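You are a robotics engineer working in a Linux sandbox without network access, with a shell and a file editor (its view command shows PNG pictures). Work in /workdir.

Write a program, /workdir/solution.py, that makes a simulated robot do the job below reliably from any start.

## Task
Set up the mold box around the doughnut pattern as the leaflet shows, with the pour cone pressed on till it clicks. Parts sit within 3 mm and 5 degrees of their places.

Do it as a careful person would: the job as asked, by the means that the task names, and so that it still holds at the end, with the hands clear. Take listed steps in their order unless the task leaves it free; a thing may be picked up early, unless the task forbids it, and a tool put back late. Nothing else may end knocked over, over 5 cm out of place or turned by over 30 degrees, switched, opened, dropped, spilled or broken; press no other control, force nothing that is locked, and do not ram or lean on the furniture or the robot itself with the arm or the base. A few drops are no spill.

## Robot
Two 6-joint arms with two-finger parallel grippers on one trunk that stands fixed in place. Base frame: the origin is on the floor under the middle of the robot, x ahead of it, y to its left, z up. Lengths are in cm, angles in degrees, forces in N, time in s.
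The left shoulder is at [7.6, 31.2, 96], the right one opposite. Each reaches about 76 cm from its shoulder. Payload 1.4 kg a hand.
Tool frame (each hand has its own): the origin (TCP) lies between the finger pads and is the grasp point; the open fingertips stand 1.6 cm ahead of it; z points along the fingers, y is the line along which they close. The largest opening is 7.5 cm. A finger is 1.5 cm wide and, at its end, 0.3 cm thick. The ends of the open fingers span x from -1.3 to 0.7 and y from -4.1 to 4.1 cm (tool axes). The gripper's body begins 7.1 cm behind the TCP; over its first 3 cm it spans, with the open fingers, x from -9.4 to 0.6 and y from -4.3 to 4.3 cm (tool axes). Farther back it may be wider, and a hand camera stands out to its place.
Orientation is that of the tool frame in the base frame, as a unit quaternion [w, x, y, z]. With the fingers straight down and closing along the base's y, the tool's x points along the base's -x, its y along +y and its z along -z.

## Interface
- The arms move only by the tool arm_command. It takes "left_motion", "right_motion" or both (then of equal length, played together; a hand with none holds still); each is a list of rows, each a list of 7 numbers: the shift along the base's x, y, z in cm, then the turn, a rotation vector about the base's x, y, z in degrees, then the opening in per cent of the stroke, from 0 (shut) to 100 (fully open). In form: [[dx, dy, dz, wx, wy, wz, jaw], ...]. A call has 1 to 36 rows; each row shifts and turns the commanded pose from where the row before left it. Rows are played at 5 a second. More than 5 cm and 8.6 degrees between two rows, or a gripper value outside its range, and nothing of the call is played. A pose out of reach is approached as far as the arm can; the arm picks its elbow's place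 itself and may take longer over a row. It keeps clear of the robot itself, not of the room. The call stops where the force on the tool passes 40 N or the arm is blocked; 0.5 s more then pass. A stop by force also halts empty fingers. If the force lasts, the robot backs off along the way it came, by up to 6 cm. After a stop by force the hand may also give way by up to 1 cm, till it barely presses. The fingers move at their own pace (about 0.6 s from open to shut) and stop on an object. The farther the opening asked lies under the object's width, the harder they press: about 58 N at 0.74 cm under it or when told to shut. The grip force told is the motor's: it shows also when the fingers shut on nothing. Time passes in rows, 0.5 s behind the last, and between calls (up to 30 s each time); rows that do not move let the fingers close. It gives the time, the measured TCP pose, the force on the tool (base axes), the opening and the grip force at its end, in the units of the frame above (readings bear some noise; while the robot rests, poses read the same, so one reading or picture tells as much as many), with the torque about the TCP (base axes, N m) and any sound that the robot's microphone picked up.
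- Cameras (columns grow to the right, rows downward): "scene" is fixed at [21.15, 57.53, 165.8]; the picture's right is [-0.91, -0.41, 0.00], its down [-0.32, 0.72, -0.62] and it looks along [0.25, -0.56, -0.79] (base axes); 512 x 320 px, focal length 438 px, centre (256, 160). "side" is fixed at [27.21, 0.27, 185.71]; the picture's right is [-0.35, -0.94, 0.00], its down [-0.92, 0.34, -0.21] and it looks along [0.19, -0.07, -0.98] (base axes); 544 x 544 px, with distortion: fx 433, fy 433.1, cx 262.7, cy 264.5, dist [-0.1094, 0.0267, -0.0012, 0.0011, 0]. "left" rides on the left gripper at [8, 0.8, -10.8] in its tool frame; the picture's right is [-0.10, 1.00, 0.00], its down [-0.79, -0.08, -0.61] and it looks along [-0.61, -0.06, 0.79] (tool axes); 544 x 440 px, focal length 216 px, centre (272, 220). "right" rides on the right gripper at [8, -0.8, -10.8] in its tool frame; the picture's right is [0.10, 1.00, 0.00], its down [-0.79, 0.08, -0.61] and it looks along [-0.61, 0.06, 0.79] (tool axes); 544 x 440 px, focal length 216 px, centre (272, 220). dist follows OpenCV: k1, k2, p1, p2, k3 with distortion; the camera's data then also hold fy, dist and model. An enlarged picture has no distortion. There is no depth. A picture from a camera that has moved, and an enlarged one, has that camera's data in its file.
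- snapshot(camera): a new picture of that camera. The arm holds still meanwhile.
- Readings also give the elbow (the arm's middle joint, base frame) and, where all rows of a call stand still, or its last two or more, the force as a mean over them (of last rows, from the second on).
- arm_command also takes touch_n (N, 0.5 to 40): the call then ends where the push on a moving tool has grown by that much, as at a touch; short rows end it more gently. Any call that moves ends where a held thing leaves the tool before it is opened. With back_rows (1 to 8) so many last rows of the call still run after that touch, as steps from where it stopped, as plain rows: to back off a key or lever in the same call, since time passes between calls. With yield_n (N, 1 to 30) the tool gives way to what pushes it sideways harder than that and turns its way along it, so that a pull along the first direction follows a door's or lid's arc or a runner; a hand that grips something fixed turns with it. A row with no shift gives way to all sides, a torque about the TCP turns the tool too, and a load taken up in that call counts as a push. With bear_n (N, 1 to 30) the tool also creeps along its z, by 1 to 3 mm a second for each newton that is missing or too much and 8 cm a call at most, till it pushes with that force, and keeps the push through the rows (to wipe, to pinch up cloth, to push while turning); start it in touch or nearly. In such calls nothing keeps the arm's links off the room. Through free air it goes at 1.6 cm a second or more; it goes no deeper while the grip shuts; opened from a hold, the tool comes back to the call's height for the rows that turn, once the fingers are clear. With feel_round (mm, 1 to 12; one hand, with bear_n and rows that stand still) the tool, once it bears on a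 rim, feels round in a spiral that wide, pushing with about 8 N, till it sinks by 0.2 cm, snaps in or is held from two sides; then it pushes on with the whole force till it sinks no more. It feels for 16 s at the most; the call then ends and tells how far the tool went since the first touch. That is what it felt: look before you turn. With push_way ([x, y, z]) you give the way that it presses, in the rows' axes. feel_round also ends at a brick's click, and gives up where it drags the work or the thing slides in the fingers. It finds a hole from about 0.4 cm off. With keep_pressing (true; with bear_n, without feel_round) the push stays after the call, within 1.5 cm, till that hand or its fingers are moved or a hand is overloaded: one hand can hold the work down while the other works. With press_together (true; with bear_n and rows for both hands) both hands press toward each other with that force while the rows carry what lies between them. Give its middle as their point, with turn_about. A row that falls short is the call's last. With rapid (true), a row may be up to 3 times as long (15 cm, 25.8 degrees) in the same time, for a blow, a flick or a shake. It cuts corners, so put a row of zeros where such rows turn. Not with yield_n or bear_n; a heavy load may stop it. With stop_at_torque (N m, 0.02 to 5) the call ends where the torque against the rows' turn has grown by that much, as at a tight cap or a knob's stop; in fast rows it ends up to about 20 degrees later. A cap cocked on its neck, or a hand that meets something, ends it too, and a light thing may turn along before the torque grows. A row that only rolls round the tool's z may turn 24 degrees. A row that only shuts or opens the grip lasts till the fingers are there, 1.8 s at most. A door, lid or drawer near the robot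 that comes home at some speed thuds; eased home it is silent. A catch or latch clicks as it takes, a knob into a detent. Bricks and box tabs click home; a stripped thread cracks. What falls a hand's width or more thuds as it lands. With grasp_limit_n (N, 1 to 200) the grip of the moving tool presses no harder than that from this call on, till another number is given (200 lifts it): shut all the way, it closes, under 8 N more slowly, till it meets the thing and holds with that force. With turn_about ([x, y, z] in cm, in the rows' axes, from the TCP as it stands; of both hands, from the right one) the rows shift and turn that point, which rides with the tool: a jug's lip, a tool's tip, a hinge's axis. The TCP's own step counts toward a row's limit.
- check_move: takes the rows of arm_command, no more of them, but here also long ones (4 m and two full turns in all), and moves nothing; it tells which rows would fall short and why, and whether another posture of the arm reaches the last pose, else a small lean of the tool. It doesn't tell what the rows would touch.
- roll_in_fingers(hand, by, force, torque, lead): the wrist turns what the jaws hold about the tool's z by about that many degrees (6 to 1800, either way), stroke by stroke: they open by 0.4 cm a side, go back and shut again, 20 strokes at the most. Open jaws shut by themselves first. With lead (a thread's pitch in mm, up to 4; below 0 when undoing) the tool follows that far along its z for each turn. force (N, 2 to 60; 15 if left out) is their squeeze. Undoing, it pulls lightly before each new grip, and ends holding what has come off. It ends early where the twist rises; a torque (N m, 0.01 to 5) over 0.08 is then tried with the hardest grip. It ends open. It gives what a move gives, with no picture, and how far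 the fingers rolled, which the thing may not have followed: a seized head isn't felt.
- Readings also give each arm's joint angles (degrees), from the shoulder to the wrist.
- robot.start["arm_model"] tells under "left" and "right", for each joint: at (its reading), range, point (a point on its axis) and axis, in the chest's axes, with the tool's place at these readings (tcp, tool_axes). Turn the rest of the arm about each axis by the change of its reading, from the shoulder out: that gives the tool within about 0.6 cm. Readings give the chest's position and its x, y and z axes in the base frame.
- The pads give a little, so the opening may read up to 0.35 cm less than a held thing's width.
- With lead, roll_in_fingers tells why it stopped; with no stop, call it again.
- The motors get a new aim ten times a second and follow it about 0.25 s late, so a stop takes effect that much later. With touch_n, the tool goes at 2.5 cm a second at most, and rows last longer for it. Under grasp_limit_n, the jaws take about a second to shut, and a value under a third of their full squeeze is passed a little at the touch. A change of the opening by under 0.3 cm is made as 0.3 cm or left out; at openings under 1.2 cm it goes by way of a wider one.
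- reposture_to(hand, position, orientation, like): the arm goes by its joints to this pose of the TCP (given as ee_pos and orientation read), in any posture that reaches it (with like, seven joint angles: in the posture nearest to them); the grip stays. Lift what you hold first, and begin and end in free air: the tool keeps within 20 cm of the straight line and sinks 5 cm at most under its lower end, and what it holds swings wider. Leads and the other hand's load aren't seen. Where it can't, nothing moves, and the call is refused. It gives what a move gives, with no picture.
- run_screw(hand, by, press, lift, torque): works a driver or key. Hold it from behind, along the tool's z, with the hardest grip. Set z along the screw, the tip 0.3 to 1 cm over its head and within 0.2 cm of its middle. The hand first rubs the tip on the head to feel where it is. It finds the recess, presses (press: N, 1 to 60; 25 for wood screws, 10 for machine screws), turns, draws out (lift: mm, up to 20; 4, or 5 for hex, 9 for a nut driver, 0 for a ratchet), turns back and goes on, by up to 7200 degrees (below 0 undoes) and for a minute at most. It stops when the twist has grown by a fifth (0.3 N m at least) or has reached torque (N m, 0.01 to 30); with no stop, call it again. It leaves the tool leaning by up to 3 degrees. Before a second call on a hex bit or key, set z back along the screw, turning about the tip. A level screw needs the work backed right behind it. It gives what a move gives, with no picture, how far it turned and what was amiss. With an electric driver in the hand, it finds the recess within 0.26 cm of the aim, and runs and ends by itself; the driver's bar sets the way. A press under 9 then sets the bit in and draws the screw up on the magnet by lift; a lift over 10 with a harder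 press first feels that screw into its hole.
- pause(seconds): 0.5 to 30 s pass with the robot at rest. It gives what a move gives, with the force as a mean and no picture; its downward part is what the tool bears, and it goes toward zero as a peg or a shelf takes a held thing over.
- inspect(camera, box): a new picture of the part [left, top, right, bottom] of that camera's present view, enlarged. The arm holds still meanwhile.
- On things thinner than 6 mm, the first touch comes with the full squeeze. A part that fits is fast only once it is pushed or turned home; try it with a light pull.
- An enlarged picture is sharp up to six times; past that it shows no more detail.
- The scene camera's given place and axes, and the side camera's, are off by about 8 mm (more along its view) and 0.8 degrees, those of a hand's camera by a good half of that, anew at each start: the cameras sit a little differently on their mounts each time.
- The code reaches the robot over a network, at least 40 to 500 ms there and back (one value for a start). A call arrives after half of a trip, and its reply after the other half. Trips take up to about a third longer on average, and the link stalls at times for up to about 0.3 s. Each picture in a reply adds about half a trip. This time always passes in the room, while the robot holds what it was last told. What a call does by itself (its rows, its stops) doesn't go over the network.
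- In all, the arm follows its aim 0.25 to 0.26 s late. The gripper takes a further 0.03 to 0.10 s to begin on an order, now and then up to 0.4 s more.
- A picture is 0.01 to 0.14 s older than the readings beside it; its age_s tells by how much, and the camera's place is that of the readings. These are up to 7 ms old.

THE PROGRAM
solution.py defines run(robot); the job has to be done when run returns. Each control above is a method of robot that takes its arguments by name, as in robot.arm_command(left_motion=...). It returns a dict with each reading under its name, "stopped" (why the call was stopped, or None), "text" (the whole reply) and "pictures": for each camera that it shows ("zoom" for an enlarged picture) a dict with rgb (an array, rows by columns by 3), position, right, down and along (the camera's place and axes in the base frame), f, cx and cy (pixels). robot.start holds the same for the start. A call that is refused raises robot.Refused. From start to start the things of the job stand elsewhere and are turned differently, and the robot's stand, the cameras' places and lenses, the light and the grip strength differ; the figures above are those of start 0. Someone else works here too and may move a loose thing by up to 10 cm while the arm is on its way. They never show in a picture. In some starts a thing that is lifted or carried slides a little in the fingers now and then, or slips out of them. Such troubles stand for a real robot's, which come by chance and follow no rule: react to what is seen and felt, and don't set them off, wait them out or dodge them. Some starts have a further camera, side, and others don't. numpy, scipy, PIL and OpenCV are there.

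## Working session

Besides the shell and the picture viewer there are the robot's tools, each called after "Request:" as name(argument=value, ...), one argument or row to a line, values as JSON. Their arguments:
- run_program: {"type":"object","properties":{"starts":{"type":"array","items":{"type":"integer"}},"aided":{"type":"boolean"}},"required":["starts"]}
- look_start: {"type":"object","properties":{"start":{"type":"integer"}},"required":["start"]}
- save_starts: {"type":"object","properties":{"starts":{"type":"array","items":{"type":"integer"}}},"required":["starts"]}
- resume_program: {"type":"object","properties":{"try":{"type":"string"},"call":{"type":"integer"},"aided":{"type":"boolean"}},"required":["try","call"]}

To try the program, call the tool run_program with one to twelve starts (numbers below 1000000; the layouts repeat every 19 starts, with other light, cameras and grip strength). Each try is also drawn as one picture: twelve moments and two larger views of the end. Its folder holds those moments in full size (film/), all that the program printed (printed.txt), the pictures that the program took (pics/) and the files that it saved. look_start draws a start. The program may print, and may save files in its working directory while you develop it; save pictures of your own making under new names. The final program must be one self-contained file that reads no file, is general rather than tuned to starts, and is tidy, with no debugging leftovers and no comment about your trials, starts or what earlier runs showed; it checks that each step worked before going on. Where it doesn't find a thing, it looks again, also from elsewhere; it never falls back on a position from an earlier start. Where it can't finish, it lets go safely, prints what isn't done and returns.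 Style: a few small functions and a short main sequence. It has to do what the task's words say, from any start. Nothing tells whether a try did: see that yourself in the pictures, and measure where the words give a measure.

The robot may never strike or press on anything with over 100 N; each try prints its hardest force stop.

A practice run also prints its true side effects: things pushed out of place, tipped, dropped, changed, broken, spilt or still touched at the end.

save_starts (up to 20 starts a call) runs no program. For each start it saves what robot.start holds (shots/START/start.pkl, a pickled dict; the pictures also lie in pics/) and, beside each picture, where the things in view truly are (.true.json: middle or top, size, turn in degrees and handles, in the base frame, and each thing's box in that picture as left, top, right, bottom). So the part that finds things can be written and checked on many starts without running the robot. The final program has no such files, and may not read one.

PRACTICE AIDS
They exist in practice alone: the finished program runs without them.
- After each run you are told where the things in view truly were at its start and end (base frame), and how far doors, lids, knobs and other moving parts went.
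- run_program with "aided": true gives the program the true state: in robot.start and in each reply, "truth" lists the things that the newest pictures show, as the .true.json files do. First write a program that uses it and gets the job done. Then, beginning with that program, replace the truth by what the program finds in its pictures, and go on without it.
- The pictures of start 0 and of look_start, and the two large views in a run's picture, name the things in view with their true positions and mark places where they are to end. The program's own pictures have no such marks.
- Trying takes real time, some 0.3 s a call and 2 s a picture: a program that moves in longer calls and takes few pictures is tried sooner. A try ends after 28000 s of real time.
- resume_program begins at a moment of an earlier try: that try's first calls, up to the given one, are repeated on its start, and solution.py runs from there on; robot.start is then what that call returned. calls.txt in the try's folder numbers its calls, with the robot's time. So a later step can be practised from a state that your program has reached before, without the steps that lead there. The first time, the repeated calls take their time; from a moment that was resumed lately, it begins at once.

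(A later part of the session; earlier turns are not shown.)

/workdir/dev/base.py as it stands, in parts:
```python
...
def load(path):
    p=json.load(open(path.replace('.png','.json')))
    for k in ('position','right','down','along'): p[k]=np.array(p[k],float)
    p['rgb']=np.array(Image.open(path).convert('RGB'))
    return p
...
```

```bash
cd /workdir/dev; cat build.sh; for f in src/*.py; do echo "=== $f"; cat $f; done
```

```text
#!/bin/bash
# usage: build.sh [extra files appended for development]
cd /workdir/dev; cat src/*.py "$@" > /workdir/solution.py; cat src/*.py > sol.py; python3 -m py_compile /workdir/solution.py
=== src/10_geometry.py
"""Sets up the mold box: doughnut, pour cone, four corner posts, four panels.

Everything is measured with the hand cameras, by fitting the parts' outlines to the pictures.
The base plate doubles as the target against which each arm is calibrated. The tight fits are
entered edge first, so that the soft wrist can slide them home. Units: cm, degrees, N.
"""
import itertools

import cv2
import numpy as np
from numpy.linalg import inv, norm
from scipy.optimize import least_squares
from scipy.spatial import ConvexHull
from scipy.spatial.transform import Rotation

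X, Y, Z = np.eye(3)
TABLE = 74.0                    # height given to the table; the calibration absorbs any difference
PLATE_TOP = 1.8
SOCKET_DEPTH = 1.4
SOCKET_OFFSET = 6.0
PIN_SHOULDER = 2.0
PIN_TIP = 3.15
RACK_FLOOR = 0.5
RACK_PITCH = 3.6
HEIGHT = {"doughnut": 1.8, "cone": 3.6, "post": 7.0, "panel": 5.6}
WIDTH = {"doughnut": 5.6, "cone": 3.2, "post": 2.0, "panel": 0.5}


class Trouble(Exception):
    """A step did not work out."""


# ---------------------------------------------------------------- poses (4 x 4 matrices)

def pose(place=(0, 0, 0), turn=(0, 0, 0)):
    """Pose from a place and a rotation vector."""
    frame = np.eye(4)
    frame[:3, :3] = cv2.Rodrigues(np.radians(np.array(turn, float)))[0]
    frame[:3, 3] = place
    return frame


def apply(frame, points):
    return np.asarray(points, float) @ frame[:3, :3].T + frame[:3, 3]


def change(start, end):
    """Shift and rotation vector, in the outer axes, that take one pose to another."""
    turn = Rotation.from_matrix(end[:3, :3] @ start[:3, :3].T).as_rotvec(degrees=True)
    return np.r_[end[:3, 3] - start[:3, 3], turn]


def changed(frame, step):
    """Inverse of change()."""
    result = pose(turn=step[3:]) @ frame
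    result[:3, 3] = frame[:3, 3] + step[:3]
    return result


def raised(frame, height):
    return pose(Z * height) @ frame


def yaw_of(frame):
    return np.degrees(np.arctan2(frame[1, 0], frame[0, 0]))


def tilt_of(frame):
    return np.degrees(np.arccos(np.clip(frame[2, 2], -1, 1)))


def tool_pose(place, heading, tilt):
    """Fingers down, swung forward by tilt, toward the given compass heading."""
    return pose(place, Z * heading) @ pose(turn=Y * (180 - tilt))


=== src/20_shapes.py
# ---------------------------------------------------------------- shapes (lists of convex solids)

class Solid:
    def __init__(self, corners):
        hull = ConvexHull(corners)
        self.corners = hull.points[hull.vertices]
        self.planes = np.unique(hull.equations.round(4), axis=0)


def box(xs, ys, zs):
    return Solid(list(itertools.product(xs, ys, zs)))


def lathe(*profile):
    angles = np.linspace(0, 2 * np.pi, 32, endpoint=False)
    return Solid([(r * np.cos(a), r * np.sin(a), z) for r, z in profile for a in angles])


def finger(side):
    """Sections along a finger: z, its far and near edge in x, its thickness."""
    sections = [(1.6, -0.6, 0.62, 0.28), (0.0, -2.0, 0.66, 0.55), (-2.6, -4.4, 0.72, 1.2),
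                (-5.4, -10.0, 0.9, 2.3), (-7.1, -10.0, 0.9, 2.3)]
    rings = [[(x, side * y, z) for x in (far, near) for y in (0, thick)]
             for z, far, near, thick in sections]
    return [Solid(a + b) for a, b in zip(rings, rings[1:])]


CORNERS = [(1, 1), (1, -1), (-1, 1), (-1, -1)]
SHAPES = {
    "doughnut": [lathe(*[(1.9 + 0.9 * np.sin(a), 0.9 - 0.9 * np.cos(a))
                         for a in np.linspace(0, np.pi, 9)])],
    "cone": [lathe((1.15, 0), (1.15, 1.25)), lathe((1.15, 1.25), (1.6, 2.6), (1.6, 3.6))],
    "post": [box((-0.5, 0.5), (-0.5, 0.5), (0, 7))]
            + [box((0.31 * i, i), (0.31 * j, j), (0, 7)) for i, j in CORNERS],
    "panel": [Solid([(i * x, j * 0.25, z) for i, j in CORNERS
                     for x, z in ((5.15, 0), (5.45, 0.3), (5.45, 5.3), (5.15, 5.6))])],
    "plate": [box((-8.5, 8.5), (-8.5, 8.5), (-0.001, 0))]
             + [box(SOCKET_OFFSET * i + np.array([-1.035, 1.035]),
                    SOCKET_OFFSET * j + np.array([-1.035, 1.035]), (-0.001, 0)) for i, j in CORNERS],
    "pin": [lathe((0.75, 0), (0.75, PIN_SHOULDER), (0.3, PIN_TIP))],
    "rack": [box((-4.5, 4.5), (-7, 7), (0, 1.7))],
    "clutter": [box((-0.6, 0.6), (-0.6, 0.6), (0, 3.3))],
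    "left finger": finger(1),
    "right finger": finger(-1),
    "palm": [box((-10, 1), (-4.5, 4.5), (-16, -6.3))],
}
SHAPES["panels"] = [Solid(SHAPES["panel"][0].corners + Y * RACK_PITCH * k)
                    for k in (-1.5, -0.5, 0.5, 1.5)]


class Thing:
    """A shape at a pose. A part's origin is the middle of its underside; the plate's, of its top."""

    def __init__(self, kind, frame, shape=None):
        self.kind, self.pose = kind, frame
        self.shape = SHAPES[kind] if shape is None else shape

    @property
    def place(self):
        return self.pose[:3, 3]

    def corners(self):
        return apply(self.pose, np.vstack([solid.corners for solid in self.shape]))

    def blocks(self, eye, points, margin=0.0, reach=1.0):
        """Which sight lines from the eye to the points (or reach times as far) hit this thing."""
        inward = inv(self.pose)
        eye = apply(inward, eye)
        rays = apply(inward, points) - eye
        hit = np.zeros(len(rays), bool)
        for solid in self.shape:
            slope = rays @ solid.planes[:, :3].T + 1e-12
            cross = (margin - solid.planes[:, :3] @ eye - solid.planes[:, 3]) / slope
            enter = np.where(slope < 0, cross, 0).max(1)
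            hit |= np.maximum(enter, 0) < np.where(slope > 0, cross, reach).min(1)
        return hit

    def distance(self, points):
        """A lower bound of the distance to the points; negative inside."""
        local = apply(inv(self.pose), points)
        return np.min([(local @ solid.planes[:, :3].T + solid.planes[:, 3]).max(-1)
                       for solid in self.shape], 0)


def gripper(tool, opening):
    return [Thing("left finger", tool @ pose(Y * opening / 2)),
            Thing("right finger", tool @ pose(-Y * opening / 2)), Thing("palm", tool)]


=== src/30_vision.py
# ---------------------------------------------------------------- pictures and outline fitting

def ramp(value, low, high):
    return np.clip((value - low) / (high - low), 0, 1)


def likeness(kind, rgb):
    """How well colours, given relative to the table's grey, match a kind of thing (0 to 1)."""
    r, g, b = rgb[..., 0], rgb[..., 1], rgb[..., 2]

    def excess(one, other):
        return (one - other) / (one + other + 0.1)

    if kind in ("panel", "panels"):
        return ramp(excess(b, r), 0.08, 0.22)
    if kind == "post":
        return ramp(rgb.max(-1), 0.7, 0.35) * ramp(excess(b, r), 0.3, 0.15)
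    if kind == "fingertips":
        return ramp(rgb.max(-1), 0.9, 0.5)
    if kind == "cone":
        return ramp(excess(r, b), 0.12, 0.3) * ramp(excess(g, b), 0.03, 0.12)
    if kind == "icing":
        return ramp(excess(r, g), 0.06, 0.14) * ramp(excess(b, g), 0.0, 0.05)
    return ramp(excess(r, np.minimum(g, b)), 0.07, 0.18)


def sample(image, pixels):
    flat = pixels.reshape(len(pixels), -1, 2).astype(np.float32)
    values = cv2.remap(image, flat[..., 0], flat[..., 1], cv2.INTER_LINEAR,
                       borderMode=cv2.BORDER_REPLICATE)
    return values.reshape(pixels.shape[:-1] + image.shape[2:])


def camera_of(data):
    camera = pose(data["position"])
    axes = np.c_[data["right"], data["down"], data["along"]]
    camera[:3, :3] = Rotation.from_matrix(axes).as_matrix()
    return camera


class Picture:
    """A picture with its colours relative to the table's grey and the camera's believed pose."""

    def __init__(self, data, camera, grey):
        self.rgb = data["rgb"].astype(np.float32) / np.float32(grey)
        self.size = np.array(self.rgb.shape[1::-1])
        self.focal = data["f"]
        self.centre = np.array([data["cx"], data["cy"]]) - 0.5
        self.camera = camera

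    @property
    def eye(self):
        return self.camera[:3, 3]

    def project(self, points):
        seen = apply(inv(self.camera), points)
        return seen[..., :2] / np.maximum(seen[..., 2:], 0.01) * self.focal + self.centre

    def contains(self, pixels):
        return ((pixels > 3) & (pixels < self.size - 4)).all(-1)


def solid_outline(picture, corners):
    """Points along a convex solid's silhouette, with their outward normals in the picture."""
    depth = apply(inv(picture.camera), corners)[:, 2]
    corners, depth = corners[depth > 1], depth[depth > 1]
    if len(corners) < 3:
        return np.zeros((0, 3)), np.zeros((0, 2))
    pixels = picture.project(corners)
    this = cv2.convexHull(pixels.astype(np.float32), returnPoints=False)[:, 0]
    following = np.roll(this, -1)
    edges = pixels[following] - pixels[this]
    lengths = norm(edges, axis=1) + 1e-9
    ends = np.cumsum(lengths)
    along = np.arange(1.5, ends[-1], max(3.0, ends[-1] / 400))
    k = np.searchsorted(ends, along)
    share = 1 - (ends[k] - along) / lengths[k]
    a, b = this[k], following[k]
    share = share / depth[b] / (share / depth[b] + (1 - share) / depth[a])
    points = corners[a] + share[:, None] * (corners[b] - corners[a])
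    return points, edges[k, ::-1] * [1, -1] / lengths[k, None]


def outline(picture, thing, others):
    """The stretches of a thing's silhouette that the picture can show."""
    pieces = [solid_outline(picture, apply(thing.pose, solid.corners)) for solid in thing.shape]
    points, normals = (np.vstack(part) for part in zip(*pieces))
    keep = picture.contains(picture.project(points))
    points, normals = points[keep], normals[keep]
    keep = np.ones(len(points), bool)
    if thing.kind != "plate":
        pixel = (points - picture.eye) @ picture.camera[:3, 2:3] / picture.focal
        outside = points + 1.5 * pixel * normals @ picture.camera[:3, :2].T
        keep = ~thing.blocks(picture.eye, outside, reach=9)
    for other in others:
        keep &= ~other.blocks(picture.eye, points, margin=0.12)
    return points[keep], normals[keep]


def edge_evidence(picture, kind, pixels, normals, span):
    """Offsets across the outline, and how much each looks like the thing's edge at each point."""
    step = max(0.5, span / 12)
    offsets = np.arange(-round(span / step) - 4, round(span / step) + 5) * step
    image = cv2.GaussianBlur(picture.rgb, (0, 0), max(0.6, 0.7 * step))
    line = pixels[:, None] + offsets[:, None] * normals[:, None]
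    sideways = (normals[:, ::-1] * [-1, 1])[:, None]
    colours = np.mean([sample(image, line + k * sideways) for k in (-1.2, 0, 1.2)], 0)
    contrast = norm(colours[:, 5:-3] - colours[:, 3:-5], axis=2)
    if kind != "plate":
        match = likeness(kind, colours)
        contrast *= 0.5 * np.clip(match[:, :-8] - match[:, 8:], 0, 1)
    return offsets[4:-4], contrast


def best_shift(offsets, contrast, slopes, here, spread):
    """Random search for the pose change that lays most of the outline on edges."""
    merit = contrast / (contrast + 0.05)
    span, rows = offsets[-1], np.arange(len(merit))
    stiffness = np.diag(spread ** -2.0) + slopes.T @ slopes / len(merit) * (2.5 / span) ** 2
    root = np.linalg.cholesky(inv(stiffness))
    random = np.random.default_rng(0)
    best = np.zeros((1, 6))
    for width in (1, 0.4, 0.25, 0.15, 0.1):
        trials = best[np.arange(900) % len(best)] + width * random.normal(size=(900, 6)) @ root.T
        trials = np.vstack([best, trials])
        cells = np.rint((trials @ slopes.T + span) / (offsets[1] - offsets[0])).astype(int)
        inside = (cells >= 0) & (cells < len(offsets))
        score = (merit[rows, np.clip(cells, 0, len(offsets) - 1)] * inside).mean(1)
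        score -= 0.004 * (((here + trials) / spread) ** 2).sum(1)
        best = trials[np.argsort(-score)[:12]]
    return best[0]


def nearest_shift(offsets, contrast, slopes, here, spread):
    """Robust least squares on the nearest edges; also gives which points found one."""
    span, rows = offsets[-1], np.arange(len(contrast))
    k = np.argmax((contrast * np.exp(-0.5 * (offsets / span) ** 2))[:, 1:-1], 1) + 1
    before, peak, after = (contrast[rows, k + i] for i in (-1, 0, 1))
    bend = np.minimum(before - 2 * peak + after, -1e-9)
    goal = offsets[k] + 0.5 * (offsets[1] - offsets[0]) * np.clip((before - after) / bend, -1, 1)
    strength = ramp(peak, 0.012, 0.04)
    step = np.zeros(6)
    for scale in (0.6, 0.4, 0.25, 0.25):
        weight = strength / (1 + ((goal - slopes @ step) / (scale * span)) ** 2) ** 2 / 1.5 ** 2
        step = np.linalg.solve(slopes.T @ (slopes * weight[:, None]) + np.diag(spread ** -2.0),
                               slopes.T @ (weight * goal) - here / spread ** 2)
    return step, strength * (np.abs(goal - slopes @ step) < 1.5)


def fit(picture, thing, spread, others=(), span=12, pivot=None):
    """Moves a copy of the thing till its outline lies on the picture's edges.

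    spread holds the likely shifts and turns about the pivot's axes (the thing's own if left out).
    The copy's support is the share of its visible outline that was found, its count the points.
    """
    pivot = thing.pose if pivot is None else pivot
    spread, local = np.array(spread, float), inv(pivot) @ thing.pose
    spans = [span / 2 ** k for k in range(5) if span / 2 ** k > 4] + [4, 3, 2.5]
    here, found = np.zeros(6), np.zeros(1)

    def moved(x):
        return pivot @ pose(x[:3], x[3:]) @ local

    for span in spans:
        points, normals = outline(picture, Thing(thing.kind, moved(here), thing.shape), others)
        if len(points) < 12:
            found = np.zeros(1)
            break
        pixels, own = picture.project(points), apply(inv(moved(here)), points)
        slopes = np.array([((picture.project(apply(moved(here + nudge), own)) - pixels)
                            * normals).sum(1) / 0.001 for nudge in 0.001 * np.eye(6)]).T
        evidence = edge_evidence(picture, thing.kind, pixels, normals, span)
        if span > 4:
            step = best_shift(*evidence, slopes, here, spread)
        else:
            step, found = nearest_shift(*evidence, slopes, here, spread)
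        here = here + step
    result = Thing(thing.kind, moved(here), thing.shape)
    result.support, result.count = found.mean(), found.sum()
    return result


=== src/40_arm.py
# ---------------------------------------------------------------- arms

LINKS = [(0 * Z, Z), (2 * X, Y), (26.4 * Z, Y), (25.2 * Z, Y), (7.39 * Z, X), (0 * Z, Z)]
TCP = np.array([4.43, 0, 16.62])
STRETCH = 51.4                                   # shoulder to wrist with the elbow almost straight
JOINT_RANGE = np.array([[-140, -85, 0, -72, -84, -115], [140, 115, 158, 100, 84, 115]])
JOINT_STIFFNESS = np.array([80, 80, 80, 10, 10, 10]) * 100 * np.pi / 180       # N cm per degree
STROKE = 7.5


def chain(base, angles):
    """The frames of the six joints and of the tool."""
    frames = [pose(base)]
    for (offset, axis), angle in zip(LINKS, angles):
        frames.append(frames[-1] @ pose(offset, axis * angle))
    return frames[1:] + [frames[-1] @ pose(TCP)]


def joints(base, tool):
    """Joint angles for a tool pose, and the stretch that it asks for.

    A pose that is too far away is drawn in toward the shoulder, keeping height and orientation.
    """
    wrist = apply(tool, -TCP) - base
    swing = np.degrees(np.arctan2(wrist[1], wrist[0]))
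    axes = (pose(turn=-Z * swing) @ tool)[:3, :3]
    pitch, side, roll = Rotation.from_matrix(axes).as_euler("YXZ")
    out = np.hypot(*wrist[:2]) - 2 - 7.39 * np.sin(pitch)
    up = wrist[2] - 7.39 * np.cos(pitch)
    stretch = np.hypot(out, up)
    length = np.clip(stretch, 5, STRETCH)
    rise = np.arccos(np.clip(up / length, -1, 1))
    shoulder = rise - np.arccos((26.4 ** 2 + length ** 2 - 25.2 ** 2) / (2 * 26.4 * length))
    elbow = np.arccos((length ** 2 - 26.4 ** 2 - 25.2 ** 2) / (2 * 26.4 * 25.2))
    bend = pitch % (2 * np.pi) - shoulder - elbow
    return np.r_[swing, np.degrees([shoulder, elbow, bend, side, roll])], stretch


class Arm:
    """One arm with its camera. Poses are true ones, unless they are called readings or aims."""

    def __init__(self, robot, side):
        self.robot, self.side = robot, side
        self.base = np.r_[robot.start["arm_model"][side]["point"][0][:2], 0] \
            + robot.start["chest position"]
        self.errors = np.zeros(15)           # joint offsets, camera mount, shift of the base
        self.sightings = []                  # pairs of reading and true camera pose
        self.lens_shift = None               # camera mount error, as the fingertips show it
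        self.trim = np.eye(4)                # what the last look at the plate left unexplained
        self.grey = None
        self.jaw = STROKE
        self.note(robot.start)
        self.aim = self.reading
        self.mount = inv(self.reading) @ camera_of(robot.start["pictures"][side])

    def note(self, reply):
        w, x, y, z = reply[self.side + "_orientation"]
        self.reading = pose(reply[self.side + "_ee_pos"],
                            Rotation.from_quat([x, y, z, w]).as_rotvec(degrees=True))
        self.gap = reply[self.side + "_finger_gap"]
        self.force = np.array(reply[self.side + "_ft_force"])
        self.reply = reply

    def modelled(self, reading, errors):
        return chain(self.base + errors[12:], joints(self.base, reading)[0] + errors[:6])[-1]

    def lens(self, errors):
        return self.mount @ pose(errors[6:9], errors[9:12])

    @property
    def tool(self):
        return self.trim @ self.modelled(self.reading, self.errors)

    def angles(self, tool):
        """The joint readings at which the tool truly has this pose, and the stretch."""
        angles, stretch = joints(self.base + self.errors[12:], inv(self.trim) @ tool)
        return angles - self.errors[:6], stretch

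    def slack(self, tool):
        """How much farther the arm could stretch at this pose; negative if it is out of reach."""
        angles, stretch = self.angles(tool)
        spare = np.minimum(angles - JOINT_RANGE[0], JOINT_RANGE[1] - angles)[[0, 1, 3, 4, 5]]
        return min(STRETCH - stretch, (stretch - 14), spare.min() / 3)

    def aim_for(self, tool, push=None):
        """The command that brings the tool to a pose, where it pushes with the given force."""
        angles = self.angles(tool)[0]
        if push is not None:
            *frames, tip = chain(self.base, angles)
            torques = [np.cross(tip[:3, 3] - frame[:3, 3], push) @ frame[:3, :3] @ axis
                       for frame, (_, axis) in zip(frames, LINKS)]
            angles = angles + torques / JOINT_STIFFNESS
        return chain(self.base, angles)[-1]

    def send(self, aims, pace=3.0, rest=1, **options):
        """Plays straight stretches through the aims, at pace cm a row."""
        rows = []
        for aim in aims:
            step = change(self.aim, aim)
            count = int(max(norm(step[:3]) / pace, norm(step[3:]) / min(7.5, 2 + 2 * pace))) + 1
            rows += [[*(step / count)]] * count
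            self.aim = aim
        rows = [[*map(float, row), 100 * self.jaw / STROKE] for row in rows + [[0] * 6] * rest]
        for first in range(0, len(rows), 36):
            self.note(self.robot.arm_command(**{self.side + "_motion": rows[first:first + 36]},
                                             **options))
            if self.reply["stopped"] or "out of reach" in self.reply["text"]:
                self.aim = self.reading
                return False
        return True

    def move(self, *tools, pace=3.0):
        """Goes through the poses in straight lines, as far as they are within reach."""
        aims, here = [], self.tool
        for tool in tools:
            step = change(here, tool)
            count = int(max(norm(step[:3]) / pace, norm(step[3:]) / 7)) + 1
            aims += [self.aim_for(changed(here, step * (k + 1) / count)) for k in range(count)]
            here = tool
        return self.send(aims, pace * 1.3)

    def settle(self, tool, within=0.1, tries=6):
        """Corrects the command till the readings are this near the pose."""
        goal = self.aim_for(tool)
        for _ in range(tries):
            miss = change(self.reading, goal)
            if norm(miss[:3]) < within and norm(miss[3:]) < 0.7:
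                break
            self.send([changed(self.aim, 0.6 * miss)])

    def grip(self, opening, force=200):
        self.jaw = opening
        self.send([], rest=2, grasp_limit_n=force)

    def look(self):
        data = self.robot.snapshot(camera=self.side)["pictures"][self.side]
        self.reading = camera_of(data) @ inv(self.mount)
        grey = self.grey if self.grey is not None else np.median(data["rgb"][:190], axis=(0, 1))
        return Picture(data, self.tool @ self.lens(self.errors), grey)

    def zoom(self, picture, points, margin=12):
        """An enlarged picture of the part of this look's picture that holds the points."""
        pixels = np.clip(picture.project(points), 0, picture.size)
        low, high = pixels.min(0) - margin, pixels.max(0) + margin
        half = picture.size / 2 * np.clip(((high - low) / picture.size).max(), 0.2, 0.9)
        middle = np.clip((low + high) / 2, half, picture.size - half)
        area = [int(v) for v in np.r_[middle - half, middle + half]]
        data = self.robot.inspect(camera=self.side, box=area)["pictures"]["zoom"]
        return Picture(data, picture.camera, self.grey)

    def fingers(self):
        return gripper(self.tool, self.gap)

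    def calibrate(self):
        """Fits joint offsets, camera mount and base shift to all sightings of the plate."""
        likely = np.repeat([2.5, 2.5, 0.35, 0.4, 1.2], 3)
        expected = np.zeros(15)
        if self.lens_shift is not None:
            expected[6:9], likely[6:9] = self.lens_shift, 0.05

        def misfit(errors):
            gaps = [change(self.modelled(reading, errors) @ self.lens(errors), camera)
                    / np.repeat([0.15, 0.25], 3) for reading, camera in self.sightings]
            return np.r_[np.ravel(gaps), (errors - expected) / likely]

        self.errors = least_squares(misfit, self.errors, loss="soft_l1", f_scale=2, max_nfev=8).x
        self.trim = np.eye(4)
```

```bash
cd /workdir; ls; ls runs; ls dev; cat dev/m_survey.py; cat dev/base.py; nproc; free -g
```

```text
__pycache__
dev
mont.py
pics
runs
shots
solution.py
start0
002_start0
003_start0
004_start0
005_start0
006_start1
006_start2
006_start6
007_start10
007_start13
007_start18
007_start2
007_start6
007_start7
base.py
build.sh
kin.py
lib0.py
log0.pkl
m_survey.py
sol.py
src
t1.py
t2.py
t3.py
t4.py
t5.py
vis0.py
import pickle
def run(robot):
    arms={s:Arm(robot,s) for s in ('left','right')}; log=[]
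    def snap(a,zoom=False):
        d=robot.snapshot(camera=a.side)['pictures'][a.side]; log.append((a.side,a.gap,d))
        if zoom: log.append((a.side,a.gap,robot.inspect(camera=a.side,box=[150,100,394,297])['pictures']['zoom']))
    for s,k in (('left',1),('right',-1)):
        a=arms[s]; a.move(raised(a.tool,4),tool_pose([27,42*k,102],0,5))
    for s,k in (('left',1),('right',-1)):
        a=arms[s]
        for i,(p,h,t) in enumerate([([40,8*k,99],-5*k,18),([44,6*k,97],-25*k,28),([46,16*k,97],-70*k,25),([35,24*k,101],0,3),([43,24*k,101],0,30)]):
            a.move(tool_pose(p,h,t)); snap(a,i==0)
        a.move(tool_pose([27,42*k,102],0,5))
    pickle.dump((robot.start,log),open('log.pkl','wb'))
import numpy as np, cv2, json, pickle, glob
from PIL import Image
def load(path):
    p=json.load(open(path.replace('.png','.json')))
    for k in ('position','right','down','along'): p[k]=np.array(p[k],float)
    p['rgb']=np.array(Image.open(path).convert('RGB'))
    return p
def proj(p,X):
    X=np.asarray(X,float)-p['position']
    x=X@p['right']/(X@p['along']); y=X@p['down']/(X@p['along'])
    if p.get('dist') is not None:
        k1,k2,p1,p2,k3=p['dist']; r2=x*x+y*y; g=1+k1*r2+k2*r2*r2+k3*r2**3
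        x,y=x*g+2*p1*x*y+p2*(r2+2*x*x), y*g+p1*(r2+2*y*y)+2*p2*x*y
    return np.stack([p['cx']+p['f']*x,p['cy']+p.get('fy',p['f'])*y],-1)
def topdown(p,z,x0=20,x1=85,y0=-50,y1=50,res=0.2):
    xs=np.arange(x1,x0,-res); ys=np.arange(y1,y0,-res)
    X,Y=np.meshgrid(xs,ys,indexing='ij')
    uv=proj(p,np.stack([X,Y,np.full_like(X,z)],-1)).astype(np.float32)-0.5
    return cv2.remap(p['rgb'],uv[...,0],uv[...,1],cv2.INTER_CUBIC)
2
               total        used        free      shared  buff/cache   available
Mem:               3           0           3           0           0           3
Swap:              0           0           0
```

View /workdir/start0/pics/000_scene.png

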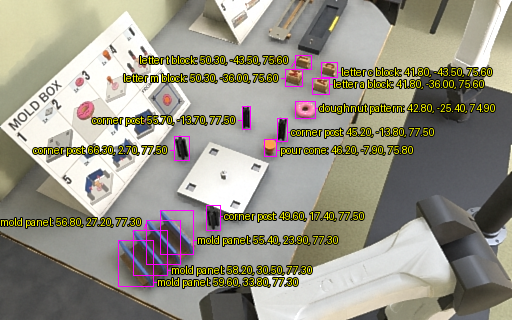

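```bash
cd /workdir/dev; cat vis0.py; cat ../mont.py; python3 - <<'E'
import pickle,cv2,numpy as np
for s in (2,10):
    st,log=pickle.load(open(f'/workdir/runs/007_start{s}/log.pkl','rb'))
    ims=[cv2.resize(d['rgb'],(408,330),interpolation=cv2.INTER_AREA) for _,_,d in log]
    print([ (d['rgb'].shape,round(d['f'],1),d['cx'],d['cy']) for _,_,d in log[:3]])
    M=np.vstack([np.hstack(ims[i:i+4]) for i in (0,4,8)])
    cv2.imwrite(f'/workdir/pics/sv{s}.png',M[...,::-1])
E
```

```text
import numpy as np, cv2
from scipy.spatial.transform import Rotation as Rot
np.set_printoptions(precision=2,suppress=True,linewidth=200)
def pose(p=(0,0,0),R=np.eye(3)):
    T=np.eye(4); T[:3,:3]=R; T[:3,3]=p; return T
def apply(T,X): return X@T[:3,:3].T+T[:3,3]
inv=np.linalg.inv
def turn(v): return cv2.Rodrigues(np.radians(np.array(v,float)))[0]
def rotvec(R): return Rot.from_matrix(R).as_rotvec(degrees=True)
def campose(p): return pose(p['position'],np.c_[p['right'],p['down'],p['along']])
def px(p,X): return X[...,:2]/X[...,2:]*p['f']+[p['cx']-.5,p['cy']-.5]
def sq(cx,cy,a,z): return np.array([[cx-a,cy-a,z],[cx+a,cy-a,z],[cx+a,cy+a,z],[cx-a,cy+a,z]])
def samples(polys,step=0.3):
    P=[];D=[];I=[]
    for k,q in enumerate(polys):
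        for a,b in zip(q,np.roll(q,-1,0)):
            n=int(np.linalg.norm(b-a)/step); t=(np.arange(n)+.5)/n*.9+.05
            P.append(a+t[:,None]*(b-a)); D.append(np.tile((b-a)/np.linalg.norm(b-a),(n,1))); I+= [k]*n
    return np.vstack(P),np.vstack(D),np.array(I)
def plate(a=8.5,s=6,w=1.1): return [sq(0,0,a,0)]+[sq(i*s,j*s,w,0) for i in(-1,1) for j in(-1,1)]
def grab(img,uv): 
    uv=uv.astype(np.float32); sh=uv.shape[:-1]
    return cv2.remap(img,uv[...,0].reshape(sh[0],-1),uv[...,1].reshape(sh[0],-1),cv2.INTER_LINEAR,borderMode=cv2.BORDER_REPLICATE).reshape(*sh,-1)
def locate(p,C,P,D,r):
    img=p.setdefault('img',cv2.GaussianBlur(p['rgb'].astype(np.float32),(0,0),0.7))
    X=apply(inv(C),P); u=px(p,X); t=px(p,apply(inv(C),P+.01*D))-u; t/=np.linalg.norm(t,axis=1)[:,None]; n=np.c_[-t[:,1],t[:,0]]
    H,W=img.shape[:2]; ok=(X[:,2]>2)&(u[:,0]>3)&(u[:,0]<W-4)&(u[:,1]>3)&(u[:,1]<H-4)
    s=np.arange(-r-1,r+1.01,.5)
    pr=sum(grab(img,u[:,None]+s[None,:,None]*n[:,None]+k*t[:,None]) for k in(-1.5,0,1.5))/3
    g=np.linalg.norm(pr[:,2:]-pr[:,:-2],axis=2); s=s[1:-1]
    k=np.argmax(g[:,1:-1]*np.exp(-.5*(s[1:-1]/r)**2),1)+1; i=np.arange(len(k))
    a,b,c=g[i,k-1],g[i,k],g[i,k+1]; off=s[k]+.25*np.clip((a-c)/np.minimum(a-2*b+c,-1e-6),-1,1)
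    return u,n,off,ok&(b>2.5)
def nudge(C,x): return C@pose(x[:3],turn(x[3:]))
def fitcam(p,C,P,D,radii=(6,4,3,2,2,1.5)):
    for r in radii:
        u,n,off,ok=locate(p,C,P,D,r); goal=u+n*off[:,None]
        for it in range(4):
            f=lambda x:np.sum((px(p,apply(inv(nudge(C,x)),P))-goal)*n,1)
            e=f(np.zeros(6)); J=np.array([(f(np.eye(6)[k]*1e-3)-e)/1e-3 for k in range(6)]).T
            w=ok/(1+(e/(r*.25))**2)**2
            C=nudge(C,-np.linalg.solve(J.T@(J*w[:,None])+np.eye(6)*.01,J.T@(w*e)))
    return C,e,w
def coarse(p,C,P,D):
    img=cv2.GaussianBlur(p['rgb'].astype(np.float32),(0,0),1.5)
    gx,gy=cv2.Sobel(img,-1,1,0)/8,cv2.Sobel(img,-1,0,1)/8
    m=np.sqrt((gx*gx+gy*gy).sum(2)); a=np.dstack([(gx*gx-gy*gy).sum(2),2*(gx*gy).sum(2)])/(m*m+1e-6)[...,None]*np.minimum(m/2,1)[...,None]
    a=cv2.GaussianBlur(a.astype(np.float32),(0,0),1.5)
    rng=np.random.default_rng(0); H,W=m.shape
    def score(x):
        R=Rot.from_rotvec(x[:,3:],degrees=True).as_matrix(); X=apply(inv(C),P[::2]); Y=apply(inv(C),P[::2]+.01*D[::2])
        u=px(p,(X[None]-x[:,None,:3])@R); t=px(p,(Y[None]-x[:,None,:3])@R)-u; t/=np.linalg.norm(t,axis=2)[...,None]
        ok=(u[...,0]>0)&(u[...,0]<W)&(u[...,1]>0)&(u[...,1]<H); g=grab(a,u)
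        return (ok*(g[...,0]*(t[...,1]**2-t[...,0]**2)-2*g[...,1]*t[...,0]*t[...,1])).mean(1)
    sig=np.array([.7,.7,.7,3,3,3]); x=rng.normal(size=(4000,6))*sig
    for k in range(8):
        s=score(x); b=x[np.argsort(-s)[:40]]; x=np.vstack([b,np.repeat(b,25,0)+rng.normal(size=(1000,6))*sig*.3*.8**k])
    return nudge(C,b[0]),s.max()
def draw(p,C,P,col=(255,0,0)):
    im=p['rgb'].copy()
    for u in px(p,apply(inv(C),P)): 
        if np.abs(u).max()<2000: cv2.circle(im,tuple(np.round(u*16).astype(int)),10,col,-1,cv2.LINE_AA,4)
    return im
import sys
from PIL import Image
def mont(files, out, cols=3, scale=1.0):
    ims=[Image.open(f).convert('RGB') for f in files]
    ims=[i.resize((int(i.width*scale),int(i.height*scale)),Image.LANCZOS) for i in ims]
    w=max(i.width for i in ims); h=max(i.height for i in ims)
    rows=(len(ims)+cols-1)//cols
    m=Image.new('RGB',(w*cols,h*rows))
    for k,i in enumerate(ims): m.paste(i,((k%cols)*w,(k//cols)*h))
    m.save(out)
if __name__=='__main__':
    mont(sys.argv[4:], sys.argv[1], int(sys.argv[2]), float(sys.argv[3]))
[((440, 544, 3), 215.6, 272.0, 220.0), ((440, 544, 3), 480.7, 272.0, 267.9), ((440, 544, 3), 215.6, 272.0, 220.0)]
[((440, 544, 3), 215.6, 272.0, 220.0), ((440, 544, 3), 480.7, 272.0, 267.9), ((440, 544, 3), 215.6, 272.0, 220.0)]
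```

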